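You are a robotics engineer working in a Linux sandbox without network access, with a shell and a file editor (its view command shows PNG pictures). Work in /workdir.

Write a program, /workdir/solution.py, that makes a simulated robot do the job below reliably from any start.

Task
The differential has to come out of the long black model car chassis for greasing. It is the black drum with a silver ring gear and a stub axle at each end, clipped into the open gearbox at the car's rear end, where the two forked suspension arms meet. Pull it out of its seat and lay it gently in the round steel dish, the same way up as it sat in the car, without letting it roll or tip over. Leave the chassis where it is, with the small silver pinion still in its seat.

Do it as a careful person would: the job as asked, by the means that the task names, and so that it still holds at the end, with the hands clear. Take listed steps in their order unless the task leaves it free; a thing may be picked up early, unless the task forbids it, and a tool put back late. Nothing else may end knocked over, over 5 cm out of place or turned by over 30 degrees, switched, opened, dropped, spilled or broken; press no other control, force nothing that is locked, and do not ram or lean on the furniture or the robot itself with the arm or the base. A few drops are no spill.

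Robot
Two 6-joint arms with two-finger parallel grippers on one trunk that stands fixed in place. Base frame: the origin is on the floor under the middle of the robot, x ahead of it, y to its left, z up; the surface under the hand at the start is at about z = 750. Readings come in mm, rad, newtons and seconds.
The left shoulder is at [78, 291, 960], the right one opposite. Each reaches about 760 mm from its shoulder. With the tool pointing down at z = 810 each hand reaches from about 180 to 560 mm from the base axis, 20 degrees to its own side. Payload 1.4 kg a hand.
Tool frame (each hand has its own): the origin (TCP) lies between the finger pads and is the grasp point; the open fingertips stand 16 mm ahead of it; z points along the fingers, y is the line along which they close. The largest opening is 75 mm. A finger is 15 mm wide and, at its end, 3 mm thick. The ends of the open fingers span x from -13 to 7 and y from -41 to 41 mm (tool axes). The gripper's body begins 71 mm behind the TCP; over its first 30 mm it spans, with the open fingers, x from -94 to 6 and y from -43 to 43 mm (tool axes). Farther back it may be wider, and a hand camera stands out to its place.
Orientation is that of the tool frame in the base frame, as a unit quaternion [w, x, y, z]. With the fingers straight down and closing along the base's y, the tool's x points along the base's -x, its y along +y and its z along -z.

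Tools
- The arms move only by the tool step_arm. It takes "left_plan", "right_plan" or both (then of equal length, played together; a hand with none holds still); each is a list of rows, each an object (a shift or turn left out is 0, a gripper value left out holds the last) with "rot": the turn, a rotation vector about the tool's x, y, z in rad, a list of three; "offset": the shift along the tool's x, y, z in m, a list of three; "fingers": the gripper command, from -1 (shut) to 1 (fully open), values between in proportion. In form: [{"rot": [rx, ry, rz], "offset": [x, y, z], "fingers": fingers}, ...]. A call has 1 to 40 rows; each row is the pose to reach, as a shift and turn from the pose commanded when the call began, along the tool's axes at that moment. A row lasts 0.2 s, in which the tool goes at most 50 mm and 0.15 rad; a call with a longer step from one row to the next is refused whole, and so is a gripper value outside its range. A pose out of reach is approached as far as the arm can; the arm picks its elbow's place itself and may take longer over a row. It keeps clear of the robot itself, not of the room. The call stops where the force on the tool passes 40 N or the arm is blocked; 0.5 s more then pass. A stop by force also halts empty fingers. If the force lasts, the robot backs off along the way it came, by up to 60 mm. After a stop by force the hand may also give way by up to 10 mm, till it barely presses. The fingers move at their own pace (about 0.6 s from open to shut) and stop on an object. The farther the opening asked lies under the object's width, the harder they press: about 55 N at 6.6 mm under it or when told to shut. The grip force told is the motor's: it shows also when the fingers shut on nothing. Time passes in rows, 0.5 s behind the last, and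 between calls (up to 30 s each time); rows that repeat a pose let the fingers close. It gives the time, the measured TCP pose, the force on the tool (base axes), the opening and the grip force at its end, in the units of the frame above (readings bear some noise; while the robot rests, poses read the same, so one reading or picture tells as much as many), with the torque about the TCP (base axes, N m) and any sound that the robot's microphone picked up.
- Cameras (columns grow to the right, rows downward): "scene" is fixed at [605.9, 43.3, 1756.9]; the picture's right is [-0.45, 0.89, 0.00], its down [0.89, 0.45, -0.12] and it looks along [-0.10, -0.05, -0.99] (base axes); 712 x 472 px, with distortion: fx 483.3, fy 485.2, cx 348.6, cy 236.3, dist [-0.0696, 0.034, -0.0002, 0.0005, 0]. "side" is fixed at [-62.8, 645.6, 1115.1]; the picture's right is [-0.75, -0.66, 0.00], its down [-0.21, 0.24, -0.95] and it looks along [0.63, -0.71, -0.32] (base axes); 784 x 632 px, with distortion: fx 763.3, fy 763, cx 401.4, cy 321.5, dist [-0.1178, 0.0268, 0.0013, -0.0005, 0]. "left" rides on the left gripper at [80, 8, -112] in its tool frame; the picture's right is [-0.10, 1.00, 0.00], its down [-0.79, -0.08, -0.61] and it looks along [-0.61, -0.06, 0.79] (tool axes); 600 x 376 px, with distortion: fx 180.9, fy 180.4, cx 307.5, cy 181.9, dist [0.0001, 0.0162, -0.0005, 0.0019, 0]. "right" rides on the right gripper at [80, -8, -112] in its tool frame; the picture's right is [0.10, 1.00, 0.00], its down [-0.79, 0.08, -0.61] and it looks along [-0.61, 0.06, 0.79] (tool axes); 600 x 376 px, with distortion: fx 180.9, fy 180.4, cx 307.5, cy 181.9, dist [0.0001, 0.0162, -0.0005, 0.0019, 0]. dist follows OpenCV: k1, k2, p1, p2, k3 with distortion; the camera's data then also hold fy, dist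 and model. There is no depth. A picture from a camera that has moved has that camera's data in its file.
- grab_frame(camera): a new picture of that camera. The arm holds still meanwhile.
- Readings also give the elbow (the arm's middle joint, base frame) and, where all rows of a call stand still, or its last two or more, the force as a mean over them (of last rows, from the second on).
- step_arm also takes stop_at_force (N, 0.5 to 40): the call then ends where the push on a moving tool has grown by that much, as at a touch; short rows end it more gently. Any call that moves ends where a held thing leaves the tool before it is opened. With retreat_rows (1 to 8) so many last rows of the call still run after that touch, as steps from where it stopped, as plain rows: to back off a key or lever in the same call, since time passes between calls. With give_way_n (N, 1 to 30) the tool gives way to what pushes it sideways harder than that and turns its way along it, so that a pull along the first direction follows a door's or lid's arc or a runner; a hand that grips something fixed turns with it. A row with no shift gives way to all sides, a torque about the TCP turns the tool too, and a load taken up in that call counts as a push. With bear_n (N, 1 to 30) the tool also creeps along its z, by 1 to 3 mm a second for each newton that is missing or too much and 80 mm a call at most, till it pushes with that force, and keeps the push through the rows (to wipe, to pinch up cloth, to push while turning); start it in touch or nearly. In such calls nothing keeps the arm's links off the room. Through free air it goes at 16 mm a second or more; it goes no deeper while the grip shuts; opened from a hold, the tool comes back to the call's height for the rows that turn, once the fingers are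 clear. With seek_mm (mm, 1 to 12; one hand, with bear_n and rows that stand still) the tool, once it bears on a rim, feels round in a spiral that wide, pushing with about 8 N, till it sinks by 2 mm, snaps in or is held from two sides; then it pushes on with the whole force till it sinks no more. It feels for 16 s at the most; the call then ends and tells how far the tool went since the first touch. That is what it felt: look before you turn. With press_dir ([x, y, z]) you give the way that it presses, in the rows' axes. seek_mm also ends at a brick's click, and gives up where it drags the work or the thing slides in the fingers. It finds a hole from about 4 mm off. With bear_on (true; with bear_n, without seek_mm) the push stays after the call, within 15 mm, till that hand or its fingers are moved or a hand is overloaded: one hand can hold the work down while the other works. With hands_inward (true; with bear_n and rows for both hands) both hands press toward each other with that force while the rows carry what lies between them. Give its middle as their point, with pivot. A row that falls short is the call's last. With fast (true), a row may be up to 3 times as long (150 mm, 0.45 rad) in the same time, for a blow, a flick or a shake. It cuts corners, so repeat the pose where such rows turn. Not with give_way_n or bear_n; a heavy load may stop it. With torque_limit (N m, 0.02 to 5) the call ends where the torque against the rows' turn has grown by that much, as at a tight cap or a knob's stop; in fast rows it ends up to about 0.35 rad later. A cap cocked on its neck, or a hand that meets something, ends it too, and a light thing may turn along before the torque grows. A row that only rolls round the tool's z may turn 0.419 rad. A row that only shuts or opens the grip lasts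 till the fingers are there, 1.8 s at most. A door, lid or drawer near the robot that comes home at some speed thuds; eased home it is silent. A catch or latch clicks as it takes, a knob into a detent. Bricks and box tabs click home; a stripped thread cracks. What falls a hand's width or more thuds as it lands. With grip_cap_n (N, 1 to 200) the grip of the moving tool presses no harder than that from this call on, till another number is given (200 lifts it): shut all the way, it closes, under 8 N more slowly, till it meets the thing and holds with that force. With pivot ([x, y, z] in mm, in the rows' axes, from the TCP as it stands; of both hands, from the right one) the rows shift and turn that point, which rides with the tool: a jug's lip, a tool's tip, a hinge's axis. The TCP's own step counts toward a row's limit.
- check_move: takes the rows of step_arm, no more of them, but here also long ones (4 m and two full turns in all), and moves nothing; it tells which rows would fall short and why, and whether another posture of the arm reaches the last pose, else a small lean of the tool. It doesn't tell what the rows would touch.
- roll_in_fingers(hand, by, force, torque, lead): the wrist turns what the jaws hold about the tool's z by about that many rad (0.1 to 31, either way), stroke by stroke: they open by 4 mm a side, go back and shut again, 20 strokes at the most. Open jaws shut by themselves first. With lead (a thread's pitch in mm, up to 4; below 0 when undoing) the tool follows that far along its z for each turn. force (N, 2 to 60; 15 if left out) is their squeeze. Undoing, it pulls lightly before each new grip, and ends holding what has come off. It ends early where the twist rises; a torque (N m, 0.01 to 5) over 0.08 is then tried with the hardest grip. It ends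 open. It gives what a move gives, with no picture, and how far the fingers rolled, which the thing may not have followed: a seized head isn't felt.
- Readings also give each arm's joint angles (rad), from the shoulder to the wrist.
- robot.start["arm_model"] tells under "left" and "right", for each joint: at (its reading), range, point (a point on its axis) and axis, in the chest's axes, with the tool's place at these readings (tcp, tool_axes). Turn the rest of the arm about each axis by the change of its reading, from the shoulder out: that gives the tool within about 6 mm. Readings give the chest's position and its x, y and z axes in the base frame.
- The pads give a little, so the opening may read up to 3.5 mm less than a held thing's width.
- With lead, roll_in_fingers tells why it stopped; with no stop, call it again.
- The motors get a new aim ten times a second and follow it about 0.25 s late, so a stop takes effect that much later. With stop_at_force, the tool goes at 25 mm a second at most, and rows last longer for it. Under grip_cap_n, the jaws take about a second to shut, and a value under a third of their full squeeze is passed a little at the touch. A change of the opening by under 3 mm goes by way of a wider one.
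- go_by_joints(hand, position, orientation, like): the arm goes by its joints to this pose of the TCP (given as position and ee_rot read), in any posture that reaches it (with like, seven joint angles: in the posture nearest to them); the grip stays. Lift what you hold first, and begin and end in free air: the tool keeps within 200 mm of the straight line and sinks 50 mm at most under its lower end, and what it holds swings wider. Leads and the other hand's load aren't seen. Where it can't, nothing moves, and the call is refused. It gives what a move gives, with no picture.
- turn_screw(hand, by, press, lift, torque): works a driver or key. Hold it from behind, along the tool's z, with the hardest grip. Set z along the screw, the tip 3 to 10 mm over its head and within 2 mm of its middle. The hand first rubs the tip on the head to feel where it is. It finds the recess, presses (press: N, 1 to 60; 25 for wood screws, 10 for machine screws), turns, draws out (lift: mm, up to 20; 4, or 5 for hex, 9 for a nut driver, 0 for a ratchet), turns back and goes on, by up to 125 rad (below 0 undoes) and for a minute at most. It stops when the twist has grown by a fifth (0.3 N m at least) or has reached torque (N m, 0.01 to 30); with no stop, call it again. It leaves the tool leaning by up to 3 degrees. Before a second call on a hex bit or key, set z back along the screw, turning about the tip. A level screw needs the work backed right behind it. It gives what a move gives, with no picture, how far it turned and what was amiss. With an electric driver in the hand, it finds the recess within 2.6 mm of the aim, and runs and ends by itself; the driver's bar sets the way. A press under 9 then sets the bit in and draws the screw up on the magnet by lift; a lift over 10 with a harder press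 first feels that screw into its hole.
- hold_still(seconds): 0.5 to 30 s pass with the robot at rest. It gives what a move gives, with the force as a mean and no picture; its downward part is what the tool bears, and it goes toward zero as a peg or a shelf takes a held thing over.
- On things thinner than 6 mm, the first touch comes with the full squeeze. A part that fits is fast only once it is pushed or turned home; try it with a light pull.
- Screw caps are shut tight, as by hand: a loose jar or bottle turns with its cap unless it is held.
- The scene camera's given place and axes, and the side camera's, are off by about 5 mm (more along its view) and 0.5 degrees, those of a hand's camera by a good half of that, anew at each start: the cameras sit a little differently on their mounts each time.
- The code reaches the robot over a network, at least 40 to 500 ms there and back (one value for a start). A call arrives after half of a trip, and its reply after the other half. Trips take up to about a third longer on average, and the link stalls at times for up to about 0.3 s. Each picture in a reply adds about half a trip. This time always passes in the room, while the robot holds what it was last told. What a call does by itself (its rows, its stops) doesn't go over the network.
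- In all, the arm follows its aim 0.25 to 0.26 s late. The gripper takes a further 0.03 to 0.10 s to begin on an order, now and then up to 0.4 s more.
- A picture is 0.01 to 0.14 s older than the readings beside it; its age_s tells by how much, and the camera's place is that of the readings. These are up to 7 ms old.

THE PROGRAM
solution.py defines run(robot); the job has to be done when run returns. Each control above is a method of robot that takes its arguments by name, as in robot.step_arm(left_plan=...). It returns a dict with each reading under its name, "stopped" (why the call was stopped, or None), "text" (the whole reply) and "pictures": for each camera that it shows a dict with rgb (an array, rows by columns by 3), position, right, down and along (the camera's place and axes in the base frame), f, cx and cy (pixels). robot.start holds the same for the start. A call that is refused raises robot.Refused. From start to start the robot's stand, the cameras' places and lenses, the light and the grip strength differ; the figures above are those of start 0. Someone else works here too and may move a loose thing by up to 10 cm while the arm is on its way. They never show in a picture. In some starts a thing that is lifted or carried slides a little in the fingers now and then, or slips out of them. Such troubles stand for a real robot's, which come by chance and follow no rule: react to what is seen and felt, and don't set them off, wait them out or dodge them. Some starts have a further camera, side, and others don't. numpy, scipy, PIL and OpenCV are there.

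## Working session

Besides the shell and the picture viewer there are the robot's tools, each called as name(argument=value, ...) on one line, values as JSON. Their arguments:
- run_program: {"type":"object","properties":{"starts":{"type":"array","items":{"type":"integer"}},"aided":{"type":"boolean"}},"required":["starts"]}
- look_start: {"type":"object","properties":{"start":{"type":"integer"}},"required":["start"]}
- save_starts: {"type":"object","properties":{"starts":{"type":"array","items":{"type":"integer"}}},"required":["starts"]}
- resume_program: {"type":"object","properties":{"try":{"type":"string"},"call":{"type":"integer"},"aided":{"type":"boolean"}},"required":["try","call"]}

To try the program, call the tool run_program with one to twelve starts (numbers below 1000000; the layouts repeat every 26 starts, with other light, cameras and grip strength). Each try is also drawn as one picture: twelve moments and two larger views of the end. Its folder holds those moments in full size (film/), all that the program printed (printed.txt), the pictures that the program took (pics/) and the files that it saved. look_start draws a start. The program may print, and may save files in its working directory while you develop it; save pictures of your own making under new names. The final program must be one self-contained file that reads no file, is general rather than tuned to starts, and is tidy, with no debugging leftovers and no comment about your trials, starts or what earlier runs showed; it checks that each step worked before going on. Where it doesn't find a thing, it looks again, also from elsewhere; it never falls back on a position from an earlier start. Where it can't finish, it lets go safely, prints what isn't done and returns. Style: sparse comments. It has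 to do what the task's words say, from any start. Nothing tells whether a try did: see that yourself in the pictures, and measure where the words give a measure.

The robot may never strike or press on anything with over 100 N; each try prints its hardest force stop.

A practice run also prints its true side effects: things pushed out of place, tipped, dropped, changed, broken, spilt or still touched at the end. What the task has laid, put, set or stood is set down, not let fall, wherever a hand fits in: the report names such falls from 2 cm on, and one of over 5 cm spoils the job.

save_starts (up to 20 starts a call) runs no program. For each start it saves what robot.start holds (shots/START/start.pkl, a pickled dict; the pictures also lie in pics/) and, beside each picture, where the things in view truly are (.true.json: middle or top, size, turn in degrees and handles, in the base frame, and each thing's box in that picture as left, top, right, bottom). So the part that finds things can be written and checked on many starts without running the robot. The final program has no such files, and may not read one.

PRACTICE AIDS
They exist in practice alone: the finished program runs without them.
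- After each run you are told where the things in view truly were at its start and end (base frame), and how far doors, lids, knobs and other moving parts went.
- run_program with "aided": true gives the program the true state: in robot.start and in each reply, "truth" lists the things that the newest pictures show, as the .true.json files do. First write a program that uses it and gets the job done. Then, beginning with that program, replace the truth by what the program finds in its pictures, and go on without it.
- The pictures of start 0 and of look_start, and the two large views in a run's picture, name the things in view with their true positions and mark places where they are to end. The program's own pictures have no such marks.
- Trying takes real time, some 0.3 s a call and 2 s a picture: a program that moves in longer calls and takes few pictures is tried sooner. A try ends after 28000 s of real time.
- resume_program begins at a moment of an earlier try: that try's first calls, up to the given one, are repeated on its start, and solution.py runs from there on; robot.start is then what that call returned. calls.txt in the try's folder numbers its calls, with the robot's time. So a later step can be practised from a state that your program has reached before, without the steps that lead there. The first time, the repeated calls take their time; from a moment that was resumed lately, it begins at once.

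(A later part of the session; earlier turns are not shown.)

run_program(starts=[218,219,220,221,222,223,224,225,226,227,228,229])

```text
start 218: the program ran to its end; ended at 137 s after 81 calls; force stops 0; side effects: none; picture: runs/058_start218/film.png
truly, at the start (base frame, mm): model car chassis middle [592.0, 20.0, 766.0], turned -90.0 degrees; steel parts dish middle [280.0, 200.0, 760.0], turned -90.0 degrees; steel washer middle [298.0, 222.0, 755.0], turned -90.0 degrees; steel washer middle [277.0, 226.0, 755.0], turned -50.0 degrees; right suspension arm middle [402.0, -29.0, 779.0], turned to -0.0 degrees (shut 0.0, open 22.0); left suspension arm middle [403.0, 67.0, 777.0], turned to -0.0 degrees (shut 0.0, open 22.0); crown gear middle [406.0, 25.0, 782.0], turned to -0.0 degrees (shut 0.0, open 360.0); differential middle [406.0, 22.0, 782.0], turned -90.0 degrees; pinion shaft middle [431.0, 21.0, 782.0], turned to -0.0 degrees (shut 0.0, open 360.0); pinion in its bearings middle [432.0, 21.0, 782.0], turned -90.0 degrees; small screwdriver middle [486.0, 364.0, 758.0], turned 7.0 degrees; 2 mm black hex key middle [550.0, 125.0, 751.0], turned -102.0 degrees; drive shaft middle [478.0, -340.0, 753.0], turned -94.0 degrees; wheel nut middle [415.0, -415.0, 780.0], turned -70.0 degrees; drive shaft middle [500.0, -340.0, 753.0], turned -84.0 degrees; hub carrier middle [418.0, -414.0, 766.0], turned -70.0 degrees
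truly, at the end (base frame, mm): model car chassis middle [592.0, 20.0, 766.0], turned -90.0 degrees; steel parts dish middle [282.0, 199.0, 760.0], turned -90.0 degrees; steel washer middle [279.0, 225.0, 755.0], turned -50.0 degrees; steel washer middle [300.0, 221.0, 755.0], turned -90.0 degrees; crown gear middle [290.0, 197.0, 769.0], turned to 2.3 degrees (shut 0.0, open 360.0); differential middle [287.0, 195.0, 768.0], turned -150.0 degrees; small screwdriver middle [486.0, 364.0, 758.0], turned 7.0 degrees; 3 mm silver hex key middle [462.0, 409.0, 751.0], turned -10.0 degrees; right suspension arm middle [401.0, -28.0, 779.0], turned to -0.0 degrees (shut 0.0, open 22.0); wheel nut middle [415.0, -415.0, 780.0], turned -70.0 degrees; drive shaft middle [478.0, -340.0, 753.0], turned -94.0 degrees; pinion shaft middle [431.0, 21.0, 782.0], turned to -0.4 degrees (shut 0.0, open 360.0); pinion in its bearings middle [432.0, 21.0, 782.0], turned -90.0 degrees; white cap middle [560.0, 311.0, 758.0], turned 39.0 degrees; hub carrier middle [418.0, -414.0, 766.0], turned -70.0 degrees; left suspension arm middle [402.0, 67.0, 777.0], turned to -0.0 degrees (shut 0.0, open 22.0)
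truly, parts that move: right suspension arm turns from 0 (shut) to 22 (open) degrees: -0 at the start, -0 to -0 on the way, -0 at the end; left suspension arm turns from 0 (shut) to 22 (open) degrees: -0 at the start, -0 to -0 on the way, -0 at the end; crown gear turns from 0 (shut) to 360 (open) degrees: -0 at the start, -0.7 to 2.3 on the way, 2.3 at the end; pinion shaft turns from 0 (shut) to 360 (open) degrees: -0 at the start, -1.5 to 0.1 on the way, -0.4 at the end
The differential lies in the dish.

start 219: the program ran to its end; ended at 123 s after 72 calls; force stops 0; side effects: none; picture: runs/058_start219/film.png
truly, at the start (base frame, mm): model car chassis middle [642.0, 20.0, 766.0], turned -90.0 degrees; steel parts dish middle [330.0, 200.0, 760.0], turned -90.0 degrees; steel washer middle [327.0, 226.0, 755.0], turned -50.0 degrees; steel washer middle [348.0, 222.0, 755.0], turned -90.0 degrees; right suspension arm middle [452.0, -29.0, 779.0], turned to -0.0 degrees (shut 0.0, open 22.0); left suspension arm middle [453.0, 67.0, 777.0], turned to -0.0 degrees (shut 0.0, open 22.0); differential middle [456.0, 22.0, 782.0], turned -90.0 degrees; crown gear middle [456.0, 25.0, 782.0], turned to -0.0 degrees (shut 0.0, open 360.0); pinion shaft middle [481.0, 21.0, 782.0], turned to -0.0 degrees (shut 0.0, open 360.0); pinion in its bearings middle [482.0, 21.0, 782.0], turned -90.0 degrees; small screwdriver middle [536.0, 364.0, 758.0], turned 7.0 degrees; 2 mm black hex key middle [600.0, 125.0, 751.0], turned -102.0 degrees; drive shaft middle [528.0, -340.0, 753.0], turned -94.0 degrees; 3 mm silver hex key middle [512.0, 409.0, 751.0], turned -10.0 degrees; drive shaft middle [550.0, -340.0, 753.0], turned -84.0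 degrees; hub carrier middle [468.0, -414.0, 766.0], turned -70.0 degrees
truly, at the end (base frame, mm): model car chassis middle [642.0, 20.0, 766.0], turned -90.0 degrees; steel parts dish middle [330.0, 200.0, 760.0], turned -90.0 degrees; steel washer middle [327.0, 226.0, 755.0], turned -50.0 degrees; crown gear middle [333.0, 202.0, 769.0], turned to 6.9 degrees (shut 0.0, open 360.0); steel washer middle [348.0, 222.0, 755.0], turned -90.0 degrees; differential middle [333.0, 199.0, 768.0], turned -90.0 degrees; small screwdriver middle [536.0, 364.0, 758.0], turned 7.0 degrees; 3 mm silver hex key middle [512.0, 409.0, 751.0], turned -10.0 degrees; right suspension arm middle [451.0, -28.0, 779.0], turned to -0.0 degrees (shut 0.0, open 22.0); hub carrier middle [468.0, -414.0, 766.0], turned -70.0 degrees; pinion shaft middle [481.0, 21.0, 782.0], turned to 3.5 degrees (shut 0.0, open 360.0); left suspension arm middle [452.0, 67.0, 777.0], turned to -0.0 degrees (shut 0.0, open 22.0); pinion in its bearings middle [482.0, 21.0, 782.0], turned -90.0 degrees; drive shaft middle [528.0, -340.0, 753.0], turned -94.0 degrees; drive shaft middle [550.0, -340.0, 753.0], turned -84.0 degrees; white cap middle [610.0, 311.0, 758.0], turned 39.0 degrees
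truly, parts that move: right suspension arm turns from 0 (shut) to 22 (open) degrees: -0 at the start, -0 to -0 on the way, -0 at the end; left suspension arm turns from 0 (shut) to 22 (open) degrees: -0 at the start, -0 to -0 on the way, -0 at the end; crown gear turns from 0 (shut) to 360 (open) degrees: -0 at the start, -1.1 to 7.2 on the way, 6.9 at the end; pinion shaft turns from 0 (shut) to 360 (open) degrees: -0 at the start, -0 to 3.5 on the way, 3.5 at the end; parts scale tare button slides from 0 (shut) to 2 (open) mm: -0 at the start, -0 to -0 on the way, -0 at the end
The differential lies in the dish.

start 220: the program ran to its end; ended at 96 s after 74 calls; force stops 0; side effects: none; picture: runs/058_start220/film.png
truly, at the start (base frame, mm): model car chassis middle [592.0, 20.0, 766.0], turned -90.0 degrees; steel parts dish middle [280.0, 200.0, 760.0], turned -90.0 degrees; steel washer middle [298.0, 222.0, 755.0], turned -90.0 degrees; steel washer middle [277.0, 226.0, 755.0], turned -50.0 degrees; left suspension arm middle [403.0, 67.0, 777.0], turned to -0.0 degrees (shut 0.0, open 22.0); right suspension arm middle [402.0, -29.0, 779.0], turned to -0.0 degrees (shut 0.0, open 22.0); small screwdriver middle [486.0, 364.0, 758.0], turned 7.0 degrees; crown gear middle [406.0, 25.0, 782.0], turned to -0.0 degrees (shut 0.0, open 360.0); differential middle [406.0, 22.0, 782.0], turned -90.0 degrees; pinion shaft middle [431.0, 21.0, 782.0], turned to -0.0 degrees (shut 0.0, open 360.0); pinion in its bearings middle [432.0, 21.0, 782.0], turned -90.0 degrees; 2 mm black hex key middle [550.0, 125.0, 751.0], turned -102.0 degrees; white cap middle [560.0, 311.0, 758.0], turned 39.0 degrees; 3 mm silver hex key middle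 [462.0, 409.0, 751.0], turned -10.0 degrees; thread lock tube middle [579.0, 288.0, 756.0], turned 39.0 degrees; cocktail stick middle [623.0, 292.0, 751.0], turned -18.0 degrees
truly, at the end (base frame, mm): model car chassis middle [592.0, 20.0, 766.0], turned -90.0 degrees; steel parts dish middle [280.0, 200.0, 760.0], turned -90.0 degrees; steel washer middle [277.0, 226.0, 755.0], turned -50.0 degrees; steel washer middle [298.0, 222.0, 755.0], turned -90.0 degrees; crown gear middle [284.0, 198.0, 769.0], turned to 2.0 degrees (shut 0.0, open 360.0); differential middle [282.0, 197.0, 768.0], turned -150.0 degrees; small screwdriver middle [486.0, 364.0, 758.0], turned 7.0 degrees; 3 mm silver hex key middle [462.0, 409.0, 751.0], turned -10.0 degrees; right suspension arm middle [401.0, -28.0, 779.0], turned to -0.0 degrees (shut 0.0, open 22.0); drive shaft middle [478.0, -340.0, 753.0], turned -94.0 degrees; hub carrier middle [418.0, -414.0, 766.0], turned -70.0 degrees; pinion shaft middle [431.0, 21.0, 782.0], turned to 0.2 degrees (shut 0.0, open 360.0); pinion in its bearings middle [432.0, 21.0, 782.0], turned -90.0 degrees; drive shaft middle [500.0, -340.0, 753.0], turned -84.0 degrees; white cap middle [560.0, 311.0, 758.0], turned 39.0 degrees; art brush middle [515.0, 480.0, 755.0], turned 2.0 degrees
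truly, parts that move: left suspension arm turns from 0 (shut) to 22 (open) degrees: -0 at the start, -0 to -0 on the way, -0 at the end; right suspension arm turns from 0 (shut) to 22 (open) degrees: -0 at the start, -0 to -0 on the way, -0 at the end; crown gear turns from 0 (shut) to 360 (open) degrees: -0 at the start, -0 to 2 on the way, 2 at the end; pinion shaft turns from 0 (shut) to 360 (open) degrees: -0 at the start, -0 to 0.3 on the way, 0.2 at the end; parts scale tare button slides from 0 (shut) to 2 (open) mm: -0 at the start, -0 to -0 on the way, -0 at the end
The differential lies in the dish.

start 221: the program ran to its end; ended at 91 s after 72 calls; force stops 0; side effects: none; picture: runs/058_start221/film.png
truly, at the start (base frame, mm): model car chassis middle [642.0, 20.0, 766.0], turned -90.0 degrees; steel parts dish middle [330.0, 200.0, 760.0], turned -90.0 degrees; right suspension arm middle [452.0, -29.0, 779.0], turned to -0.0 degrees (shut 0.0, open 22.0); steel washer middle [327.0, 226.0, 755.0], turned -50.0 degrees; steel washer middle [348.0, 222.0, 755.0], turned -90.0 degrees; left suspension arm middle [453.0, 67.0, 777.0], turned to -0.0 degrees (shut 0.0, open 22.0); differential middle [456.0, 22.0, 782.0], turned -90.0 degrees; crown gear middle [456.0, 25.0, 782.0], turned to -0.0 degrees (shut 0.0, open 360.0); pinion shaft middle [481.0, 21.0, 782.0], turned to -0.0 degrees (shut 0.0, open 360.0); pinion in its bearings middle [482.0, 21.0, 782.0], turned -90.0 degrees; drive shaft middle [528.0, -340.0, 753.0], turned -94.0 degrees; drive shaft middle [550.0, -340.0, 753.0], turned -84.0 degrees; hub carrier middle [468.0, -414.0, 766.0], turned -70.0 degrees; wheel nut middle [465.0, -460.0, 780.0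], turned -120.0 degrees; 2 mm black hex key middle [600.0, 125.0, 751.0], turned -102.0 degrees; model rear wing middle [640.0, -350.0, 781.0], turned -6.0 degrees
truly, at the end (base frame, mm): model car chassis middle [642.0, 20.0, 766.0], turned -90.0 degrees; steel parts dish middle [330.0, 200.0, 760.0], turned -90.0 degrees; steel washer middle [327.0, 226.0, 755.0], turned -50.0 degrees; steel washer middle [348.0, 222.0, 755.0], turned -90.0 degrees; crown gear middle [336.0, 202.0, 769.0], turned to 0.4 degrees (shut 0.0, open 360.0); differential middle [336.0, 199.0, 768.0], turned -90.0 degrees; small screwdriver middle [536.0, 364.0, 758.0], turned 7.0 degrees; 3 mm silver hex key middle [512.0, 409.0, 751.0], turned -10.0 degrees; right suspension arm middle [451.0, -29.0, 779.0], turned to -0.0 degrees (shut 0.0, open 22.0); hub carrier middle [468.0, -414.0, 766.0], turned -70.0 degrees; drive shaft middle [528.0, -340.0, 753.0], turned -94.0 degrees; pinion shaft middle [481.0, 21.0, 782.0], turned to -0.5 degrees (shut 0.0, open 360.0); pinion in its bearings middle [482.0, 21.0, 782.0], turned -90.0 degrees; left suspension arm middle [453.0, 67.0, 777.0], turned to -0.0 degrees (shut 0.0, open 22.0); drive shaft middle [550.0, -340.0, 753.0], turned -84.0 degrees; white cap middle [610.0, 311.0, 758.0], turned 39.0 degrees
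truly, parts that move: right suspension arm turns from 0 (shut) to 22 (open) degrees: -0 at the start, -0 to -0 on the way, -0 at the end; left suspension arm turns from 0 (shut) to 22 (open) degrees: -0 at the start, -0 to -0 on the way, -0 at the end; crown gear turns from 0 (shut) to 360 (open) degrees: -0 at the start, -0.3 to 0.4 on the way, 0.4 at the end; pinion shaft turns from 0 (shut) to 360 (open) degrees: -0 at the start, -0.5 to -0 on the way, -0.5 at the end; parts scale tare button slides from 0 (shut) to 2 (open) mm: -0 at the start, -0 to -0 on the way, -0 at the end
The differential lies in the dish.

start 222: the program ran to its end; ended at 103 s after 76 calls; force stops 0; side effects: none; picture: runs/058_start222/film.png
truly, at the start (base frame, mm): model car chassis middle [592.0, 20.0, 766.0], turned -90.0 degrees; steel parts dish middle [280.0, 200.0, 760.0], turned -90.0 degrees; left suspension arm middle [403.0, 67.0, 777.0], turned to -0.0 degrees (shut 0.0, open 22.0); steel washer middle [298.0, 222.0, 755.0], turned -90.0 degrees; steel washer middle [277.0, 226.0, 755.0], turned -50.0 degrees; crown gear middle [406.0, 25.0, 782.0], turned to -0.0 degrees (shut 0.0, open 360.0); differential middle [406.0, 22.0, 782.0], turned -90.0 degrees; pinion shaft middle [431.0, 21.0, 782.0], turned to -0.0 degrees (shut 0.0, open 360.0); pinion in its bearings middle [432.0, 21.0, 782.0], turned -90.0 degrees; right suspension arm middle [402.0, -29.0, 779.0], turned to -0.0 degrees (shut 0.0, open 22.0); 2 mm black hex key middle [550.0, 125.0, 751.0], turned -102.0 degrees; small screwdriver middle [486.0, 364.0, 758.0], turned 7.0 degrees; white cap middle [560.0, 311.0, 758.0], turned 39.0 degrees; thread lock tube middle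 [579.0, 288.0, 756.0], turned 39.0 degrees; 3 mm silver hex key middle [462.0, 409.0, 751.0], turned -10.0 degrees; drive cup middle [654.0, 182.0, 756.0], turned 47.0 degrees
truly, at the end (base frame, mm): model car chassis middle [592.0, 20.0, 766.0], turned -90.0 degrees; steel parts dish middle [281.0, 200.0, 760.0], turned -90.0 degrees; steel washer middle [278.0, 226.0, 755.0], turned -50.0 degrees; steel washer middle [299.0, 222.0, 755.0], turned -90.0 degrees; crown gear middle [285.0, 199.0, 769.0], turned to 1.0 degrees (shut 0.0, open 360.0); differential middle [282.0, 198.0, 768.0], turned -150.0 degrees; small screwdriver middle [486.0, 364.0, 758.0], turned 7.0 degrees; 3 mm silver hex key middle [462.0, 409.0, 751.0], turned -10.0 degrees; right suspension arm middle [402.0, -29.0, 779.0], turned to -0.0 degrees (shut 0.0, open 22.0); drive shaft middle [478.0, -340.0, 753.0], turned -94.0 degrees; hub carrier middle [418.0, -414.0, 766.0], turned -70.0 degrees; pinion shaft middle [431.0, 21.0, 782.0], turned to -0.2 degrees (shut 0.0, open 360.0); pinion in its bearings middle [432.0, 21.0, 782.0], turned -90.0 degrees; white cap middle [560.0, 311.0, 758.0], turned 39.0 degrees; drive shaft middle [500.0, -340.0, 753.0], turned -84.0 degrees; left suspension arm middle [403.0, 67.0, 777.0], turned to -0.0 degrees (shut 0.0, open 22.0)
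truly, parts that move: left suspension arm turns from 0 (shut) to 22 (open) degrees: -0 at the start, -0 to -0 on the way, -0 at the end; crown gear turns from 0 (shut) to 360 (open) degrees: -0 at the start, -0 to 1 on the way, 1 at the end; pinion shaft turns from 0 (shut) to 360 (open) degrees: -0 at the start, -0.2 to -0 on the way, -0.2 at the end; right suspension arm turns from 0 (shut) to 22 (open) degrees: -0 at the start, -0 to -0 on the way, -0 at the end
The differential lies in the dish.

start 223: the program ran to its end; ended at 113 s after 77 calls; force stops 0; side effects: none; picture: runs/058_start223/film.png
truly, at the start (base frame, mm): model car chassis middle [642.0, 20.0, 766.0], turned -90.0 degrees; steel parts dish middle [330.0, 200.0, 760.0], turned -90.0 degrees; steel washer middle [348.0, 222.0, 755.0], turned -90.0 degrees; steel washer middle [327.0, 226.0, 755.0], turned -50.0 degrees; left suspension arm middle [453.0, 67.0, 777.0], turned to -0.0 degrees (shut 0.0, open 22.0); right suspension arm middle [452.0, -29.0, 779.0], turned to -0.0 degrees (shut 0.0, open 22.0); crown gear middle [456.0, 25.0, 782.0], turned to -0.0 degrees (shut 0.0, open 360.0); differential middle [456.0, 22.0, 782.0], turned -90.0 degrees; pinion shaft middle [481.0, 21.0, 782.0], turned to -0.0 degrees (shut 0.0, open 360.0); pinion in its bearings middle [482.0, 21.0, 782.0], turned -90.0 degrees; 2 mm black hex key middle [600.0, 125.0, 751.0], turned -102.0 degrees; small screwdriver middle [536.0, 364.0, 758.0], turned 7.0 degrees; drive shaft middle [528.0, -340.0, 753.0], turned -94.0 degrees; wheel nut middle [465.0, -415.0, 780.0], turned -70.0 degrees; drive shaft middle [550.0, -340.0, 753.0], turned -84.0 degrees; hub carrier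 middle [468.0, -414.0, 766.0], turned -70.0 degrees
truly, at the end (base frame, mm): model car chassis middle [642.0, 20.0, 766.0], turned -90.0 degrees; steel parts dish middle [330.0, 201.0, 760.0], turned -90.0 degrees; steel washer middle [327.0, 227.0, 755.0], turned -50.0 degrees; crown gear middle [333.0, 204.0, 769.0], turned to -0.3 degrees (shut 0.0, open 360.0); steel washer middle [348.0, 223.0, 755.0], turned -90.0 degrees; differential middle [333.0, 201.0, 768.0], turned -90.0 degrees; small screwdriver middle [536.0, 364.0, 758.0], turned 7.0 degrees; 3 mm silver hex key middle [512.0, 409.0, 751.0], turned -10.0 degrees; right suspension arm middle [452.0, -29.0, 779.0], turned to -0.0 degrees (shut 0.0, open 22.0); wheel nut middle [465.0, -415.0, 780.0], turned -70.0 degrees; pinion shaft middle [481.0, 20.0, 782.0], turned to -1.1 degrees (shut 0.0, open 360.0); pinion in its bearings middle [482.0, 20.0, 782.0], turned -90.0 degrees; hub carrier middle [468.0, -414.0, 766.0], turned -70.0 degrees; drive shaft middle [528.0, -340.0, 753.0], turned -94.0 degrees; left suspension arm middle [453.0, 67.0, 777.0], turned to -0.0 degrees (shut 0.0, open 22.0); drive shaft middle [550.0, -340.0, 753.0], turned -84.0 degrees
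truly, parts that move: left suspension arm turns from 0 (shut) to 22 (open) degrees: -0 at the start, -0 to -0 on the way, -0 at the end; right suspension arm turns from 0 (shut) to 22 (open) degrees: -0 at the start, -0 to -0 on the way, -0 at the end; crown gear turns from 0 (shut) to 360 (open) degrees: -0 at the start, -0.3 to -0 on the way, -0.3 at the end; pinion shaft turns from 0 (shut) to 360 (open) degrees: -0 at the start, -1.1 to -0 on the way, -1.1 at the end; parts scale tare button slides from 0 (shut) to 2 (open) mm: -0 at the start, -0 to -0 on the way, -0 at the end
The differential lies in the dish.

start 224: the program ran to its end; ended at 106 s after 76 calls; force stops 0; side effects: none; picture: runs/058_start224/film.png
truly, at the start (base frame, mm): model car chassis middle [592.0, 20.0, 766.0], turned -90.0 degrees; steel parts dish middle [280.0, 200.0, 760.0], turned -90.0 degrees; right suspension arm middle [402.0, -29.0, 779.0], turned to -0.0 degrees (shut 0.0, open 22.0); differential middle [406.0, 22.0, 782.0], turned -90.0 degrees; crown gear middle [406.0, 25.0, 782.0], turned to -0.0 degrees (shut 0.0, open 360.0); pinion shaft middle [431.0, 21.0, 782.0], turned to -0.0 degrees (shut 0.0, open 360.0); pinion in its bearings middle [432.0, 21.0, 782.0], turned -90.0 degrees; steel washer middle [298.0, 222.0, 755.0], turned -90.0 degrees; steel washer middle [277.0, 226.0, 755.0], turned -50.0 degrees; left suspension arm middle [403.0, 67.0, 777.0], turned to -0.0 degrees (shut 0.0, open 22.0); drive shaft middle [478.0, -340.0, 753.0], turned -94.0 degrees; drive shaft middle [500.0, -340.0, 753.0], turned -84.0 degrees; small screwdriver middle [486.0, 364.0, 758.0], turned 7.0 degrees; 2 mm black hex key middle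 [550.0, 125.0, 751.0], turned -102.0 degrees; wheel nut middle [415.0, -415.0, 780.0], turned -70.0 degrees; hub carrier middle [418.0, -414.0, 766.0], turned -70.0 degrees
truly, at the end (base frame, mm): model car chassis middle [592.0, 20.0, 766.0], turned -90.0 degrees; steel parts dish middle [281.0, 200.0, 760.0], turned -90.0 degrees; steel washer middle [278.0, 226.0, 755.0], turned -50.0 degrees; steel washer middle [299.0, 222.0, 755.0], turned -90.0 degrees; crown gear middle [285.0, 199.0, 769.0], turned to 3.3 degrees (shut 0.0, open 360.0); differential middle [282.0, 198.0, 768.0], turned -150.0 degrees; small screwdriver middle [486.0, 364.0, 758.0], turned 7.0 degrees; 3 mm silver hex key middle [462.0, 409.0, 751.0], turned -10.0 degrees; right suspension arm middle [401.0, -29.0, 779.0], turned to -0.0 degrees (shut 0.0, open 22.0); drive shaft middle [478.0, -340.0, 753.0], turned -94.0 degrees; hub carrier middle [418.0, -414.0, 766.0], turned -70.0 degrees; pinion shaft middle [431.0, 21.0, 782.0], turned to 0.1 degrees (shut 0.0, open 360.0); pinion in its bearings middle [432.0, 21.0, 782.0], turned -90.0 degrees; white cap middle [560.0, 311.0, 758.0], turned 39.0 degrees; drive shaft middle [500.0, -340.0, 753.0], turned -84.0 degrees; art brush middle [515.0, 480.0, 755.0], turned 2.0 degrees
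truly, parts that move: right suspension arm turns from 0 (shut) to 22 (open) degrees: -0 at the start, -0 to -0 on the way, -0 at the end; crown gear turns from 0 (shut) to 360 (open) degrees: -0 at the start, -0 to 3.3 on the way, 3.3 at the end; pinion shaft turns from 0 (shut) to 360 (open) degrees: -0 at the start, -0 to 0.3 on the way, 0.1 at the end; left suspension arm turns from 0 (shut) to 22 (open) degrees: -0 at the start, -0 to -0 on the way, -0 at the end; parts scale tare button slides from 0 (shut) to 2 (open) mm: -0 at the start, -0 to -0 on the way, -0 at the end
The differential lies in the dish.

start 225: the program ran to its end; ended at 109 s after 73 calls; force stops 0; side effects: none; picture: runs/058_start225/film.png
truly, at the start (base frame, mm): model car chassis middle [642.0, 20.0, 766.0], turned -90.0 degrees; steel parts dish middle [330.0, 200.0, 760.0], turned -90.0 degrees; steel washer middle [327.0, 226.0, 755.0], turned -50.0 degrees; steel washer middle [348.0, 222.0, 755.0], turned -90.0 degrees; left suspension arm middle [453.0, 67.0, 777.0], turned to -0.0 degrees (shut 0.0, open 22.0); right suspension arm middle [452.0, -29.0, 779.0], turned to -0.0 degrees (shut 0.0, open 22.0); crown gear middle [456.0, 25.0, 782.0], turned to -0.0 degrees (shut 0.0, open 360.0); pinion shaft middle [481.0, 21.0, 782.0], turned to -0.0 degrees (shut 0.0, open 360.0); pinion in its bearings middle [482.0, 21.0, 782.0], turned -90.0 degrees; small screwdriver middle [536.0, 364.0, 758.0], turned 7.0 degrees; drive shaft middle [528.0, -340.0, 753.0], turned -94.0 degrees; wheel nut middle [465.0, -415.0, 780.0], turned -70.0 degrees; drive shaft middle [550.0, -340.0, 753.0], turned -84.0 degrees; hub carrier middle [468.0,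 -414.0, 766.0], turned -70.0 degrees; 3 mm silver hex key middle [512.0, 409.0, 751.0], turned -10.0 degrees; white cap middle [610.0, 311.0, 758.0], turned 39.0 degrees
truly, at the end (base frame, mm): model car chassis middle [641.0, 20.0, 766.0], turned -90.0 degrees; steel parts dish middle [330.0, 201.0, 760.0], turned -90.0 degrees; steel washer middle [327.0, 227.0, 755.0], turned -50.0 degrees; crown gear middle [334.0, 203.0, 769.0], turned to -2.7 degrees (shut 0.0, open 360.0); differential middle [334.0, 201.0, 768.0], turned -89.0 degrees; small screwdriver middle [536.0, 364.0, 758.0], turned 7.0 degrees; 3 mm silver hex key middle [512.0, 409.0, 751.0], turned -10.0 degrees; right suspension arm middle [451.0, -29.0, 779.0], turned to -0.0 degrees (shut 0.0, open 22.0); wheel nut middle [465.0, -415.0, 780.0], turned -70.0 degrees; hub carrier middle [468.0, -414.0, 766.0], turned -70.0 degrees; drive shaft middle [528.0, -340.0, 753.0], turned -94.0 degrees; pinion shaft middle [481.0, 21.0, 782.0], turned to 1.0 degrees (shut 0.0, open 360.0); pinion in its bearings middle [482.0, 21.0, 782.0], turned -90.0 degrees; left suspension arm middle [452.0, 67.0, 777.0], turned to -0.0 degrees (shut 0.0, open 22.0); drive shaft middle [550.0, -340.0, 753.0], turned -84.0 degrees; wheel nut middle [465.0, -460.0, 780.0], turned -120.0 degrees
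truly, parts that move: left suspension arm turns from 0 (shut) to 22 (open) degrees: -0 at the start, -0 to -0 on the way, -0 at the end; right suspension arm turns from 0 (shut) to 22 (open) degrees: -0 at the start, -0 to -0 on the way, -0 at the end; crown gear turns from 0 (shut) to 360 (open) degrees: -0 at the start, -2.7 to -0 on the way, -2.7 at the end; pinion shaft turns from 0 (shut) to 360 (open) degrees: -0 at the start, -0.4 to 1 on the way, 1 at the end; parts scale tare button slides from 0 (shut) to 2 (open) mm: -0 at the start, -0 to -0 on the way, -0 at the end
The differential lies in the dish.

start 226: the program ran to its end; ended at 103 s after 84 calls; force stops 0; side effects: none; picture: runs/058_start226/film.png
truly, at the start (base frame, mm): model car chassis middle [592.0, 20.0, 766.0], turned -90.0 degrees; steel parts dish middle [280.0, 200.0, 760.0], turned -90.0 degrees; steel washer middle [298.0, 222.0, 755.0], turned -90.0 degrees; left suspension arm middle [403.0, 67.0, 777.0], turned to -0.0 degrees (shut 0.0, open 22.0); steel washer middle [277.0, 226.0, 755.0], turned -50.0 degrees; right suspension arm middle [402.0, -29.0, 779.0], turned to -0.0 degrees (shut 0.0, open 22.0); crown gear middle [406.0, 25.0, 782.0], turned to -0.0 degrees (shut 0.0, open 360.0); differential middle [406.0, 22.0, 782.0], turned -90.0 degrees; pinion shaft middle [431.0, 21.0, 782.0], turned to -0.0 degrees (shut 0.0, open 360.0); pinion in its bearings middle [432.0, 21.0, 782.0], turned -90.0 degrees; 2 mm black hex key middle [550.0, 125.0, 751.0], turned -102.0 degrees; small screwdriver middle [486.0, 364.0, 758.0], turned 7.0 degrees; drive shaft middle [478.0, -340.0, 753.0], turned -94.0 degrees; drive shaft middle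 [500.0, -340.0, 753.0], turned -84.0 degrees; wheel nut middle [415.0, -415.0, 780.0], turned -70.0 degrees; white cap middle [560.0, 311.0, 758.0], turned 39.0 degrees
truly, at the end (base frame, mm): model car chassis middle [592.0, 20.0, 766.0], turned -90.0 degrees; steel parts dish middle [279.0, 199.0, 760.0], turned -90.0 degrees; steel washer middle [276.0, 225.0, 755.0], turned -50.0 degrees; steel washer middle [297.0, 221.0, 755.0], turned -90.0 degrees; crown gear middle [285.0, 197.0, 769.0], turned to -0.4 degrees (shut 0.0, open 360.0); differential middle [283.0, 196.0, 768.0], turned -150.0 degrees; small screwdriver middle [486.0, 364.0, 758.0], turned 7.0 degrees; 3 mm silver hex key middle [462.0, 409.0, 751.0], turned -10.0 degrees; right suspension arm middle [401.0, -28.0, 779.0], turned to -0.0 degrees (shut 0.0, open 22.0); drive shaft middle [478.0, -340.0, 753.0], turned -94.0 degrees; hub carrier middle [418.0, -414.0, 766.0], turned -70.0 degrees; pinion shaft middle [431.0, 22.0, 782.0], turned to 0.1 degrees (shut 0.0, open 360.0); pinion in its bearings middle [432.0, 22.0, 782.0], turned -90.0 degrees; white cap middle [560.0, 311.0, 758.0], turned 39.0 degrees; drive shaft middle [500.0, -340.0, 753.0], turned -84.0 degrees; left suspension arm middle [402.0, 68.0, 777.0], turned to -0.0 degrees (shut 0.0, open 22.0)
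truly, parts that move: left suspension arm turns from 0 (shut) to 22 (open) degrees: -0 at the start, -0 to -0 on the way, -0 at the end; right suspension arm turns from 0 (shut) to 22 (open) degrees: -0 at the start, -0 to -0 on the way, -0 at the end; crown gear turns from 0 (shut) to 360 (open) degrees: -0 at the start, -0.4 to -0 on the way, -0.4 at the end; pinion shaft turns from 0 (shut) to 360 (open) degrees: -0 at the start, -0.5 to 0.1 on the way, 0.1 at the end
The differential lies in the dish.

start 227: the program ran to its end; ended at 103 s after 74 calls; force stops 0; side effects: none; picture: runs/058_start227/film.png
truly, at the start (base frame, mm): model car chassis middle [642.0, 20.0, 766.0], turned -90.0 degrees; steel parts dish middle [330.0, 200.0, 760.0], turned -90.0 degrees; right suspension arm middle [452.0, -29.0, 779.0], turned to -0.0 degrees (shut 0.0, open 22.0); differential middle [456.0, 22.0, 782.0], turned -90.0 degrees; crown gear middle [456.0, 25.0, 782.0], turned to -0.0 degrees (shut 0.0, open 360.0); pinion shaft middle [481.0, 21.0, 782.0], turned to -0.0 degrees (shut 0.0, open 360.0); pinion in its bearings middle [482.0, 21.0, 782.0], turned -90.0 degrees; left suspension arm middle [453.0, 67.0, 777.0], turned to -0.0 degrees (shut 0.0, open 22.0); steel washer middle [327.0, 226.0, 755.0], turned -50.0 degrees; steel washer middle [348.0, 222.0, 755.0], turned -90.0 degrees; drive shaft middle [528.0, -340.0, 753.0], turned -94.0 degrees; wheel nut middle [465.0, -415.0, 780.0], turned -70.0 degrees; drive shaft middle [550.0, -340.0, 753.0], turned -84.0 degrees; small screwdriver middle [536.0, 364.0, 758.0], turned 7.0 degrees; 2 mm black hex key middle [600.0, 125.0, 751.0], turned -102.0 degrees; hub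 carrier middle [468.0, -414.0, 766.0], turned -70.0 degrees
truly, at the end (base frame, mm): model car chassis middle [642.0, 19.0, 766.0], turned -90.0 degrees; steel parts dish middle [330.0, 200.0, 760.0], turned -90.0 degrees; steel washer middle [327.0, 226.0, 755.0], turned -50.0 degrees; crown gear middle [334.0, 202.0, 769.0], turned to 3.2 degrees (shut 0.0, open 360.0); differential middle [334.0, 200.0, 768.0], turned -90.0 degrees; small screwdriver middle [536.0, 364.0, 758.0], turned 7.0 degrees; 3 mm silver hex key middle [512.0, 409.0, 751.0], turned -10.0 degrees; right suspension arm middle [452.0, -30.0, 779.0], turned to -0.0 degrees (shut 0.0, open 22.0); pinion shaft middle [481.0, 20.0, 782.0], turned to -0.7 degrees (shut 0.0, open 360.0); pinion in its bearings middle [482.0, 20.0, 782.0], turned -90.0 degrees; hub carrier middle [468.0, -414.0, 766.0], turned -70.0 degrees; left suspension arm middle [453.0, 66.0, 777.0], turned to -0.0 degrees (shut 0.0, open 22.0); drive shaft middle [528.0, -340.0, 753.0], turned -94.0 degrees; drive shaft middle [550.0, -340.0, 753.0], turned -84.0 degrees; white cap middle [610.0, 311.0, 758.0], turned 39.0 degrees; parts scale tare button middle [479.0, 595.0, 769.0], slid to -0.0 (shut 0.0, open 2.0)
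truly, parts that move: right suspension arm turns from 0 (shut) to 22 (open) degrees: -0 at the start, -0 to -0 on the way, -0 at the end; crown gear turns from 0 (shut) to 360 (open) degrees: -0 at the start, -0.2 to 3.2 on the way, 3.2 at the end; pinion shaft turns from 0 (shut) to 360 (open) degrees: -0 at the start, -0.7 to -0 on the way, -0.7 at the end; left suspension arm turns from 0 (shut) to 22 (open) degrees: -0 at the start, -0 to -0 on the way, -0 at the end; parts scale tare button slides from 0 (shut) to 2 (open) mm: -0 at the start, -0 to -0 on the way, -0 at the end
The differential lies in the dish.

start 228: the program ran to its end; ended at 113 s after 72 calls; force stops 0; side effects: none; picture: runs/058_start228/film.png
truly, at the start (base frame, mm): model car chassis middle [642.0, 20.0, 766.0], turned -90.0 degrees; steel parts dish middle [330.0, 200.0, 760.0], turned -90.0 degrees; steel washer middle [327.0, 226.0, 755.0], turned -50.0 degrees; steel washer middle [348.0, 222.0, 755.0], turned -90.0 degrees; left suspension arm middle [453.0, 67.0, 777.0], turned to -0.0 degrees (shut 0.0, open 22.0); right suspension arm middle [452.0, -29.0, 779.0], turned to -0.0 degrees (shut 0.0, open 22.0); crown gear middle [456.0, 25.0, 782.0], turned to -0.0 degrees (shut 0.0, open 360.0); pinion shaft middle [481.0, 21.0, 782.0], turned to -0.0 degrees (shut 0.0, open 360.0); pinion in its bearings middle [482.0, 21.0, 782.0], turned -90.0 degrees; small screwdriver middle [536.0, 364.0, 758.0], turned 7.0 degrees; drive shaft middle [528.0, -340.0, 753.0], turned -94.0 degrees; wheel nut middle [465.0, -415.0, 780.0], turned -70.0 degrees; drive shaft middle [550.0, -340.0, 753.0], turned -84.0 degrees; hub carrier middle [468.0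, -414.0, 766.0], turned -70.0 degrees; 3 mm silver hex key middle [512.0, 409.0, 751.0], turned -10.0 degrees; white cap middle [610.0, 311.0, 758.0], turned 39.0 degrees
truly, at the end (base frame, mm): model car chassis middle [642.0, 20.0, 766.0], turned -90.0 degrees; steel parts dish middle [330.0, 200.0, 760.0], turned -90.0 degrees; steel washer middle [327.0, 226.0, 755.0], turned -50.0 degrees; crown gear middle [334.0, 203.0, 769.0], turned to 2.5 degrees (shut 0.0, open 360.0); differential middle [334.0, 200.0, 768.0], turned -91.0 degrees; small screwdriver middle [536.0, 364.0, 758.0], turned 7.0 degrees; 3 mm silver hex key middle [512.0, 409.0, 751.0], turned -10.0 degrees; right suspension arm middle [451.0, -28.0, 779.0], turned to -0.0 degrees (shut 0.0, open 22.0); wheel nut middle [465.0, -415.0, 780.0], turned -70.0 degrees; hub carrier middle [468.0, -414.0, 766.0], turned -70.0 degrees; left suspension arm middle [452.0, 68.0, 777.0], turned to -0.0 degrees (shut 0.0, open 22.0); pinion shaft middle [481.0, 21.0, 782.0], turned to 6.2 degrees (shut 0.0, open 360.0); pinion in its bearings middle [482.0, 21.0, 782.0], turned -90.0 degrees; drive shaft middle [528.0, -340.0, 753.0], turned -94.0 degrees; white cap middle [610.0, 311.0, 758.0], turned 39.0 degrees; drive shaft middle [550.0, -340.0, 753.0], turned -84.0 degrees
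truly, parts that move: left suspension arm turns from 0 (shut) to 22 (open) degrees: -0 at the start, -0 to -0 on the way, -0 at the end; right suspension arm turns from 0 (shut) to 22 (open) degrees: -0 at the start, -0 to -0 on the way, -0 at the end; crown gear turns from 0 (shut) to 360 (open) degrees: -0 at the start, -0 to 2.5 on the way, 2.5 at the end; pinion shaft turns from 0 (shut) to 360 (open) degrees: -0 at the start, -0 to 6.2 on the way, 6.2 at the end; parts scale tare button slides from 0 (shut) to 2 (open) mm: -0 at the start, -0 to -0 on the way, -0 at the end
The differential lies in the dish.

start 229: the program ran to its end; ended at 102 s after 77 calls; force stops 0; side effects: none; picture: runs/058_start229/film.png
truly, at the start (base frame, mm): model car chassis middle [642.0, 20.0, 766.0], turned -90.0 degrees; steel parts dish middle [330.0, 200.0, 760.0], turned -90.0 degrees; steel washer middle [327.0, 226.0, 755.0], turned -50.0 degrees; steel washer middle [348.0, 222.0, 755.0], turned -90.0 degrees; left suspension arm middle [453.0, 67.0, 777.0], turned to -0.0 degrees (shut 0.0, open 22.0); crown gear middle [456.0, 25.0, 782.0], turned to -0.0 degrees (shut 0.0, open 360.0); right suspension arm middle [452.0, -29.0, 779.0], turned to -0.0 degrees (shut 0.0, open 22.0); differential middle [456.0, 22.0, 782.0], turned -90.0 degrees; pinion shaft middle [481.0, 21.0, 782.0], turned to -0.0 degrees (shut 0.0, open 360.0); pinion in its bearings middle [482.0, 21.0, 782.0], turned -90.0 degrees; small screwdriver middle [536.0, 364.0, 758.0], turned 7.0 degrees; 2 mm black hex key middle [600.0, 125.0, 751.0], turned -102.0 degrees; 3 mm silver hex key middle [512.0, 409.0, 751.0], turned -10.0 degrees; white cap middle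 [610.0, 311.0, 758.0], turned 39.0 degrees; thread lock tube middle [629.0, 288.0, 756.0], turned 39.0 degrees; drive shaft middle [528.0, -340.0, 753.0], turned -94.0 degrees
truly, at the end (base frame, mm): model car chassis middle [642.0, 20.0, 766.0], turned -90.0 degrees; steel parts dish middle [330.0, 200.0, 760.0], turned -90.0 degrees; steel washer middle [327.0, 226.0, 755.0], turned -50.0 degrees; steel washer middle [348.0, 222.0, 755.0], turned -90.0 degrees; crown gear middle [336.0, 200.0, 769.0], turned to -0.2 degrees (shut 0.0, open 360.0); differential middle [336.0, 198.0, 768.0], turned -92.0 degrees; small screwdriver middle [536.0, 364.0, 758.0], turned 7.0 degrees; 3 mm silver hex key middle [512.0, 409.0, 751.0], turned -10.0 degrees; right suspension arm middle [451.0, -28.0, 779.0], turned to -0.0 degrees (shut 0.0, open 22.0); hub carrier middle [468.0, -414.0, 766.0], turned -70.0 degrees; pinion shaft middle [481.0, 21.0, 782.0], turned to 0.0 degrees (shut 0.0, open 360.0); pinion in its bearings middle [482.0, 21.0, 782.0], turned -90.0 degrees; drive shaft middle [528.0, -340.0, 753.0], turned -94.0 degrees; left suspension arm middle [453.0, 68.0, 777.0], turned to -0.0 degrees (shut 0.0, open 22.0); parts scale tare button middle [479.0, 595.0, 769.0], slid to -0.0 (shut 0.0, open 2.0); white cap middle [610.0, 311.0, 758.0], turned 39.0 degrees
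truly, parts that move: left suspension arm turns from 0 (shut) to 22 (open) degrees: -0 at the start, -0 to -0 on the way, -0 at the end; crown gear turns from 0 (shut) to 360 (open) degrees: -0 at the start, -0.2 to -0 on the way, -0.2 at the end; right suspension arm turns from 0 (shut) to 22 (open) degrees: -0 at the start, -0 to -0 on the way, -0 at the end; pinion shaft turns from 0 (shut) to 360 (open) degrees: -0 at the start, -0 to 0.1 on the way, 0 at the end; parts scale tare button slides from 0 (shut) to 2 (open) mm: -0 at the start, -0 to -0 on the way, -0 at the end
The differential lies in the dish.
```

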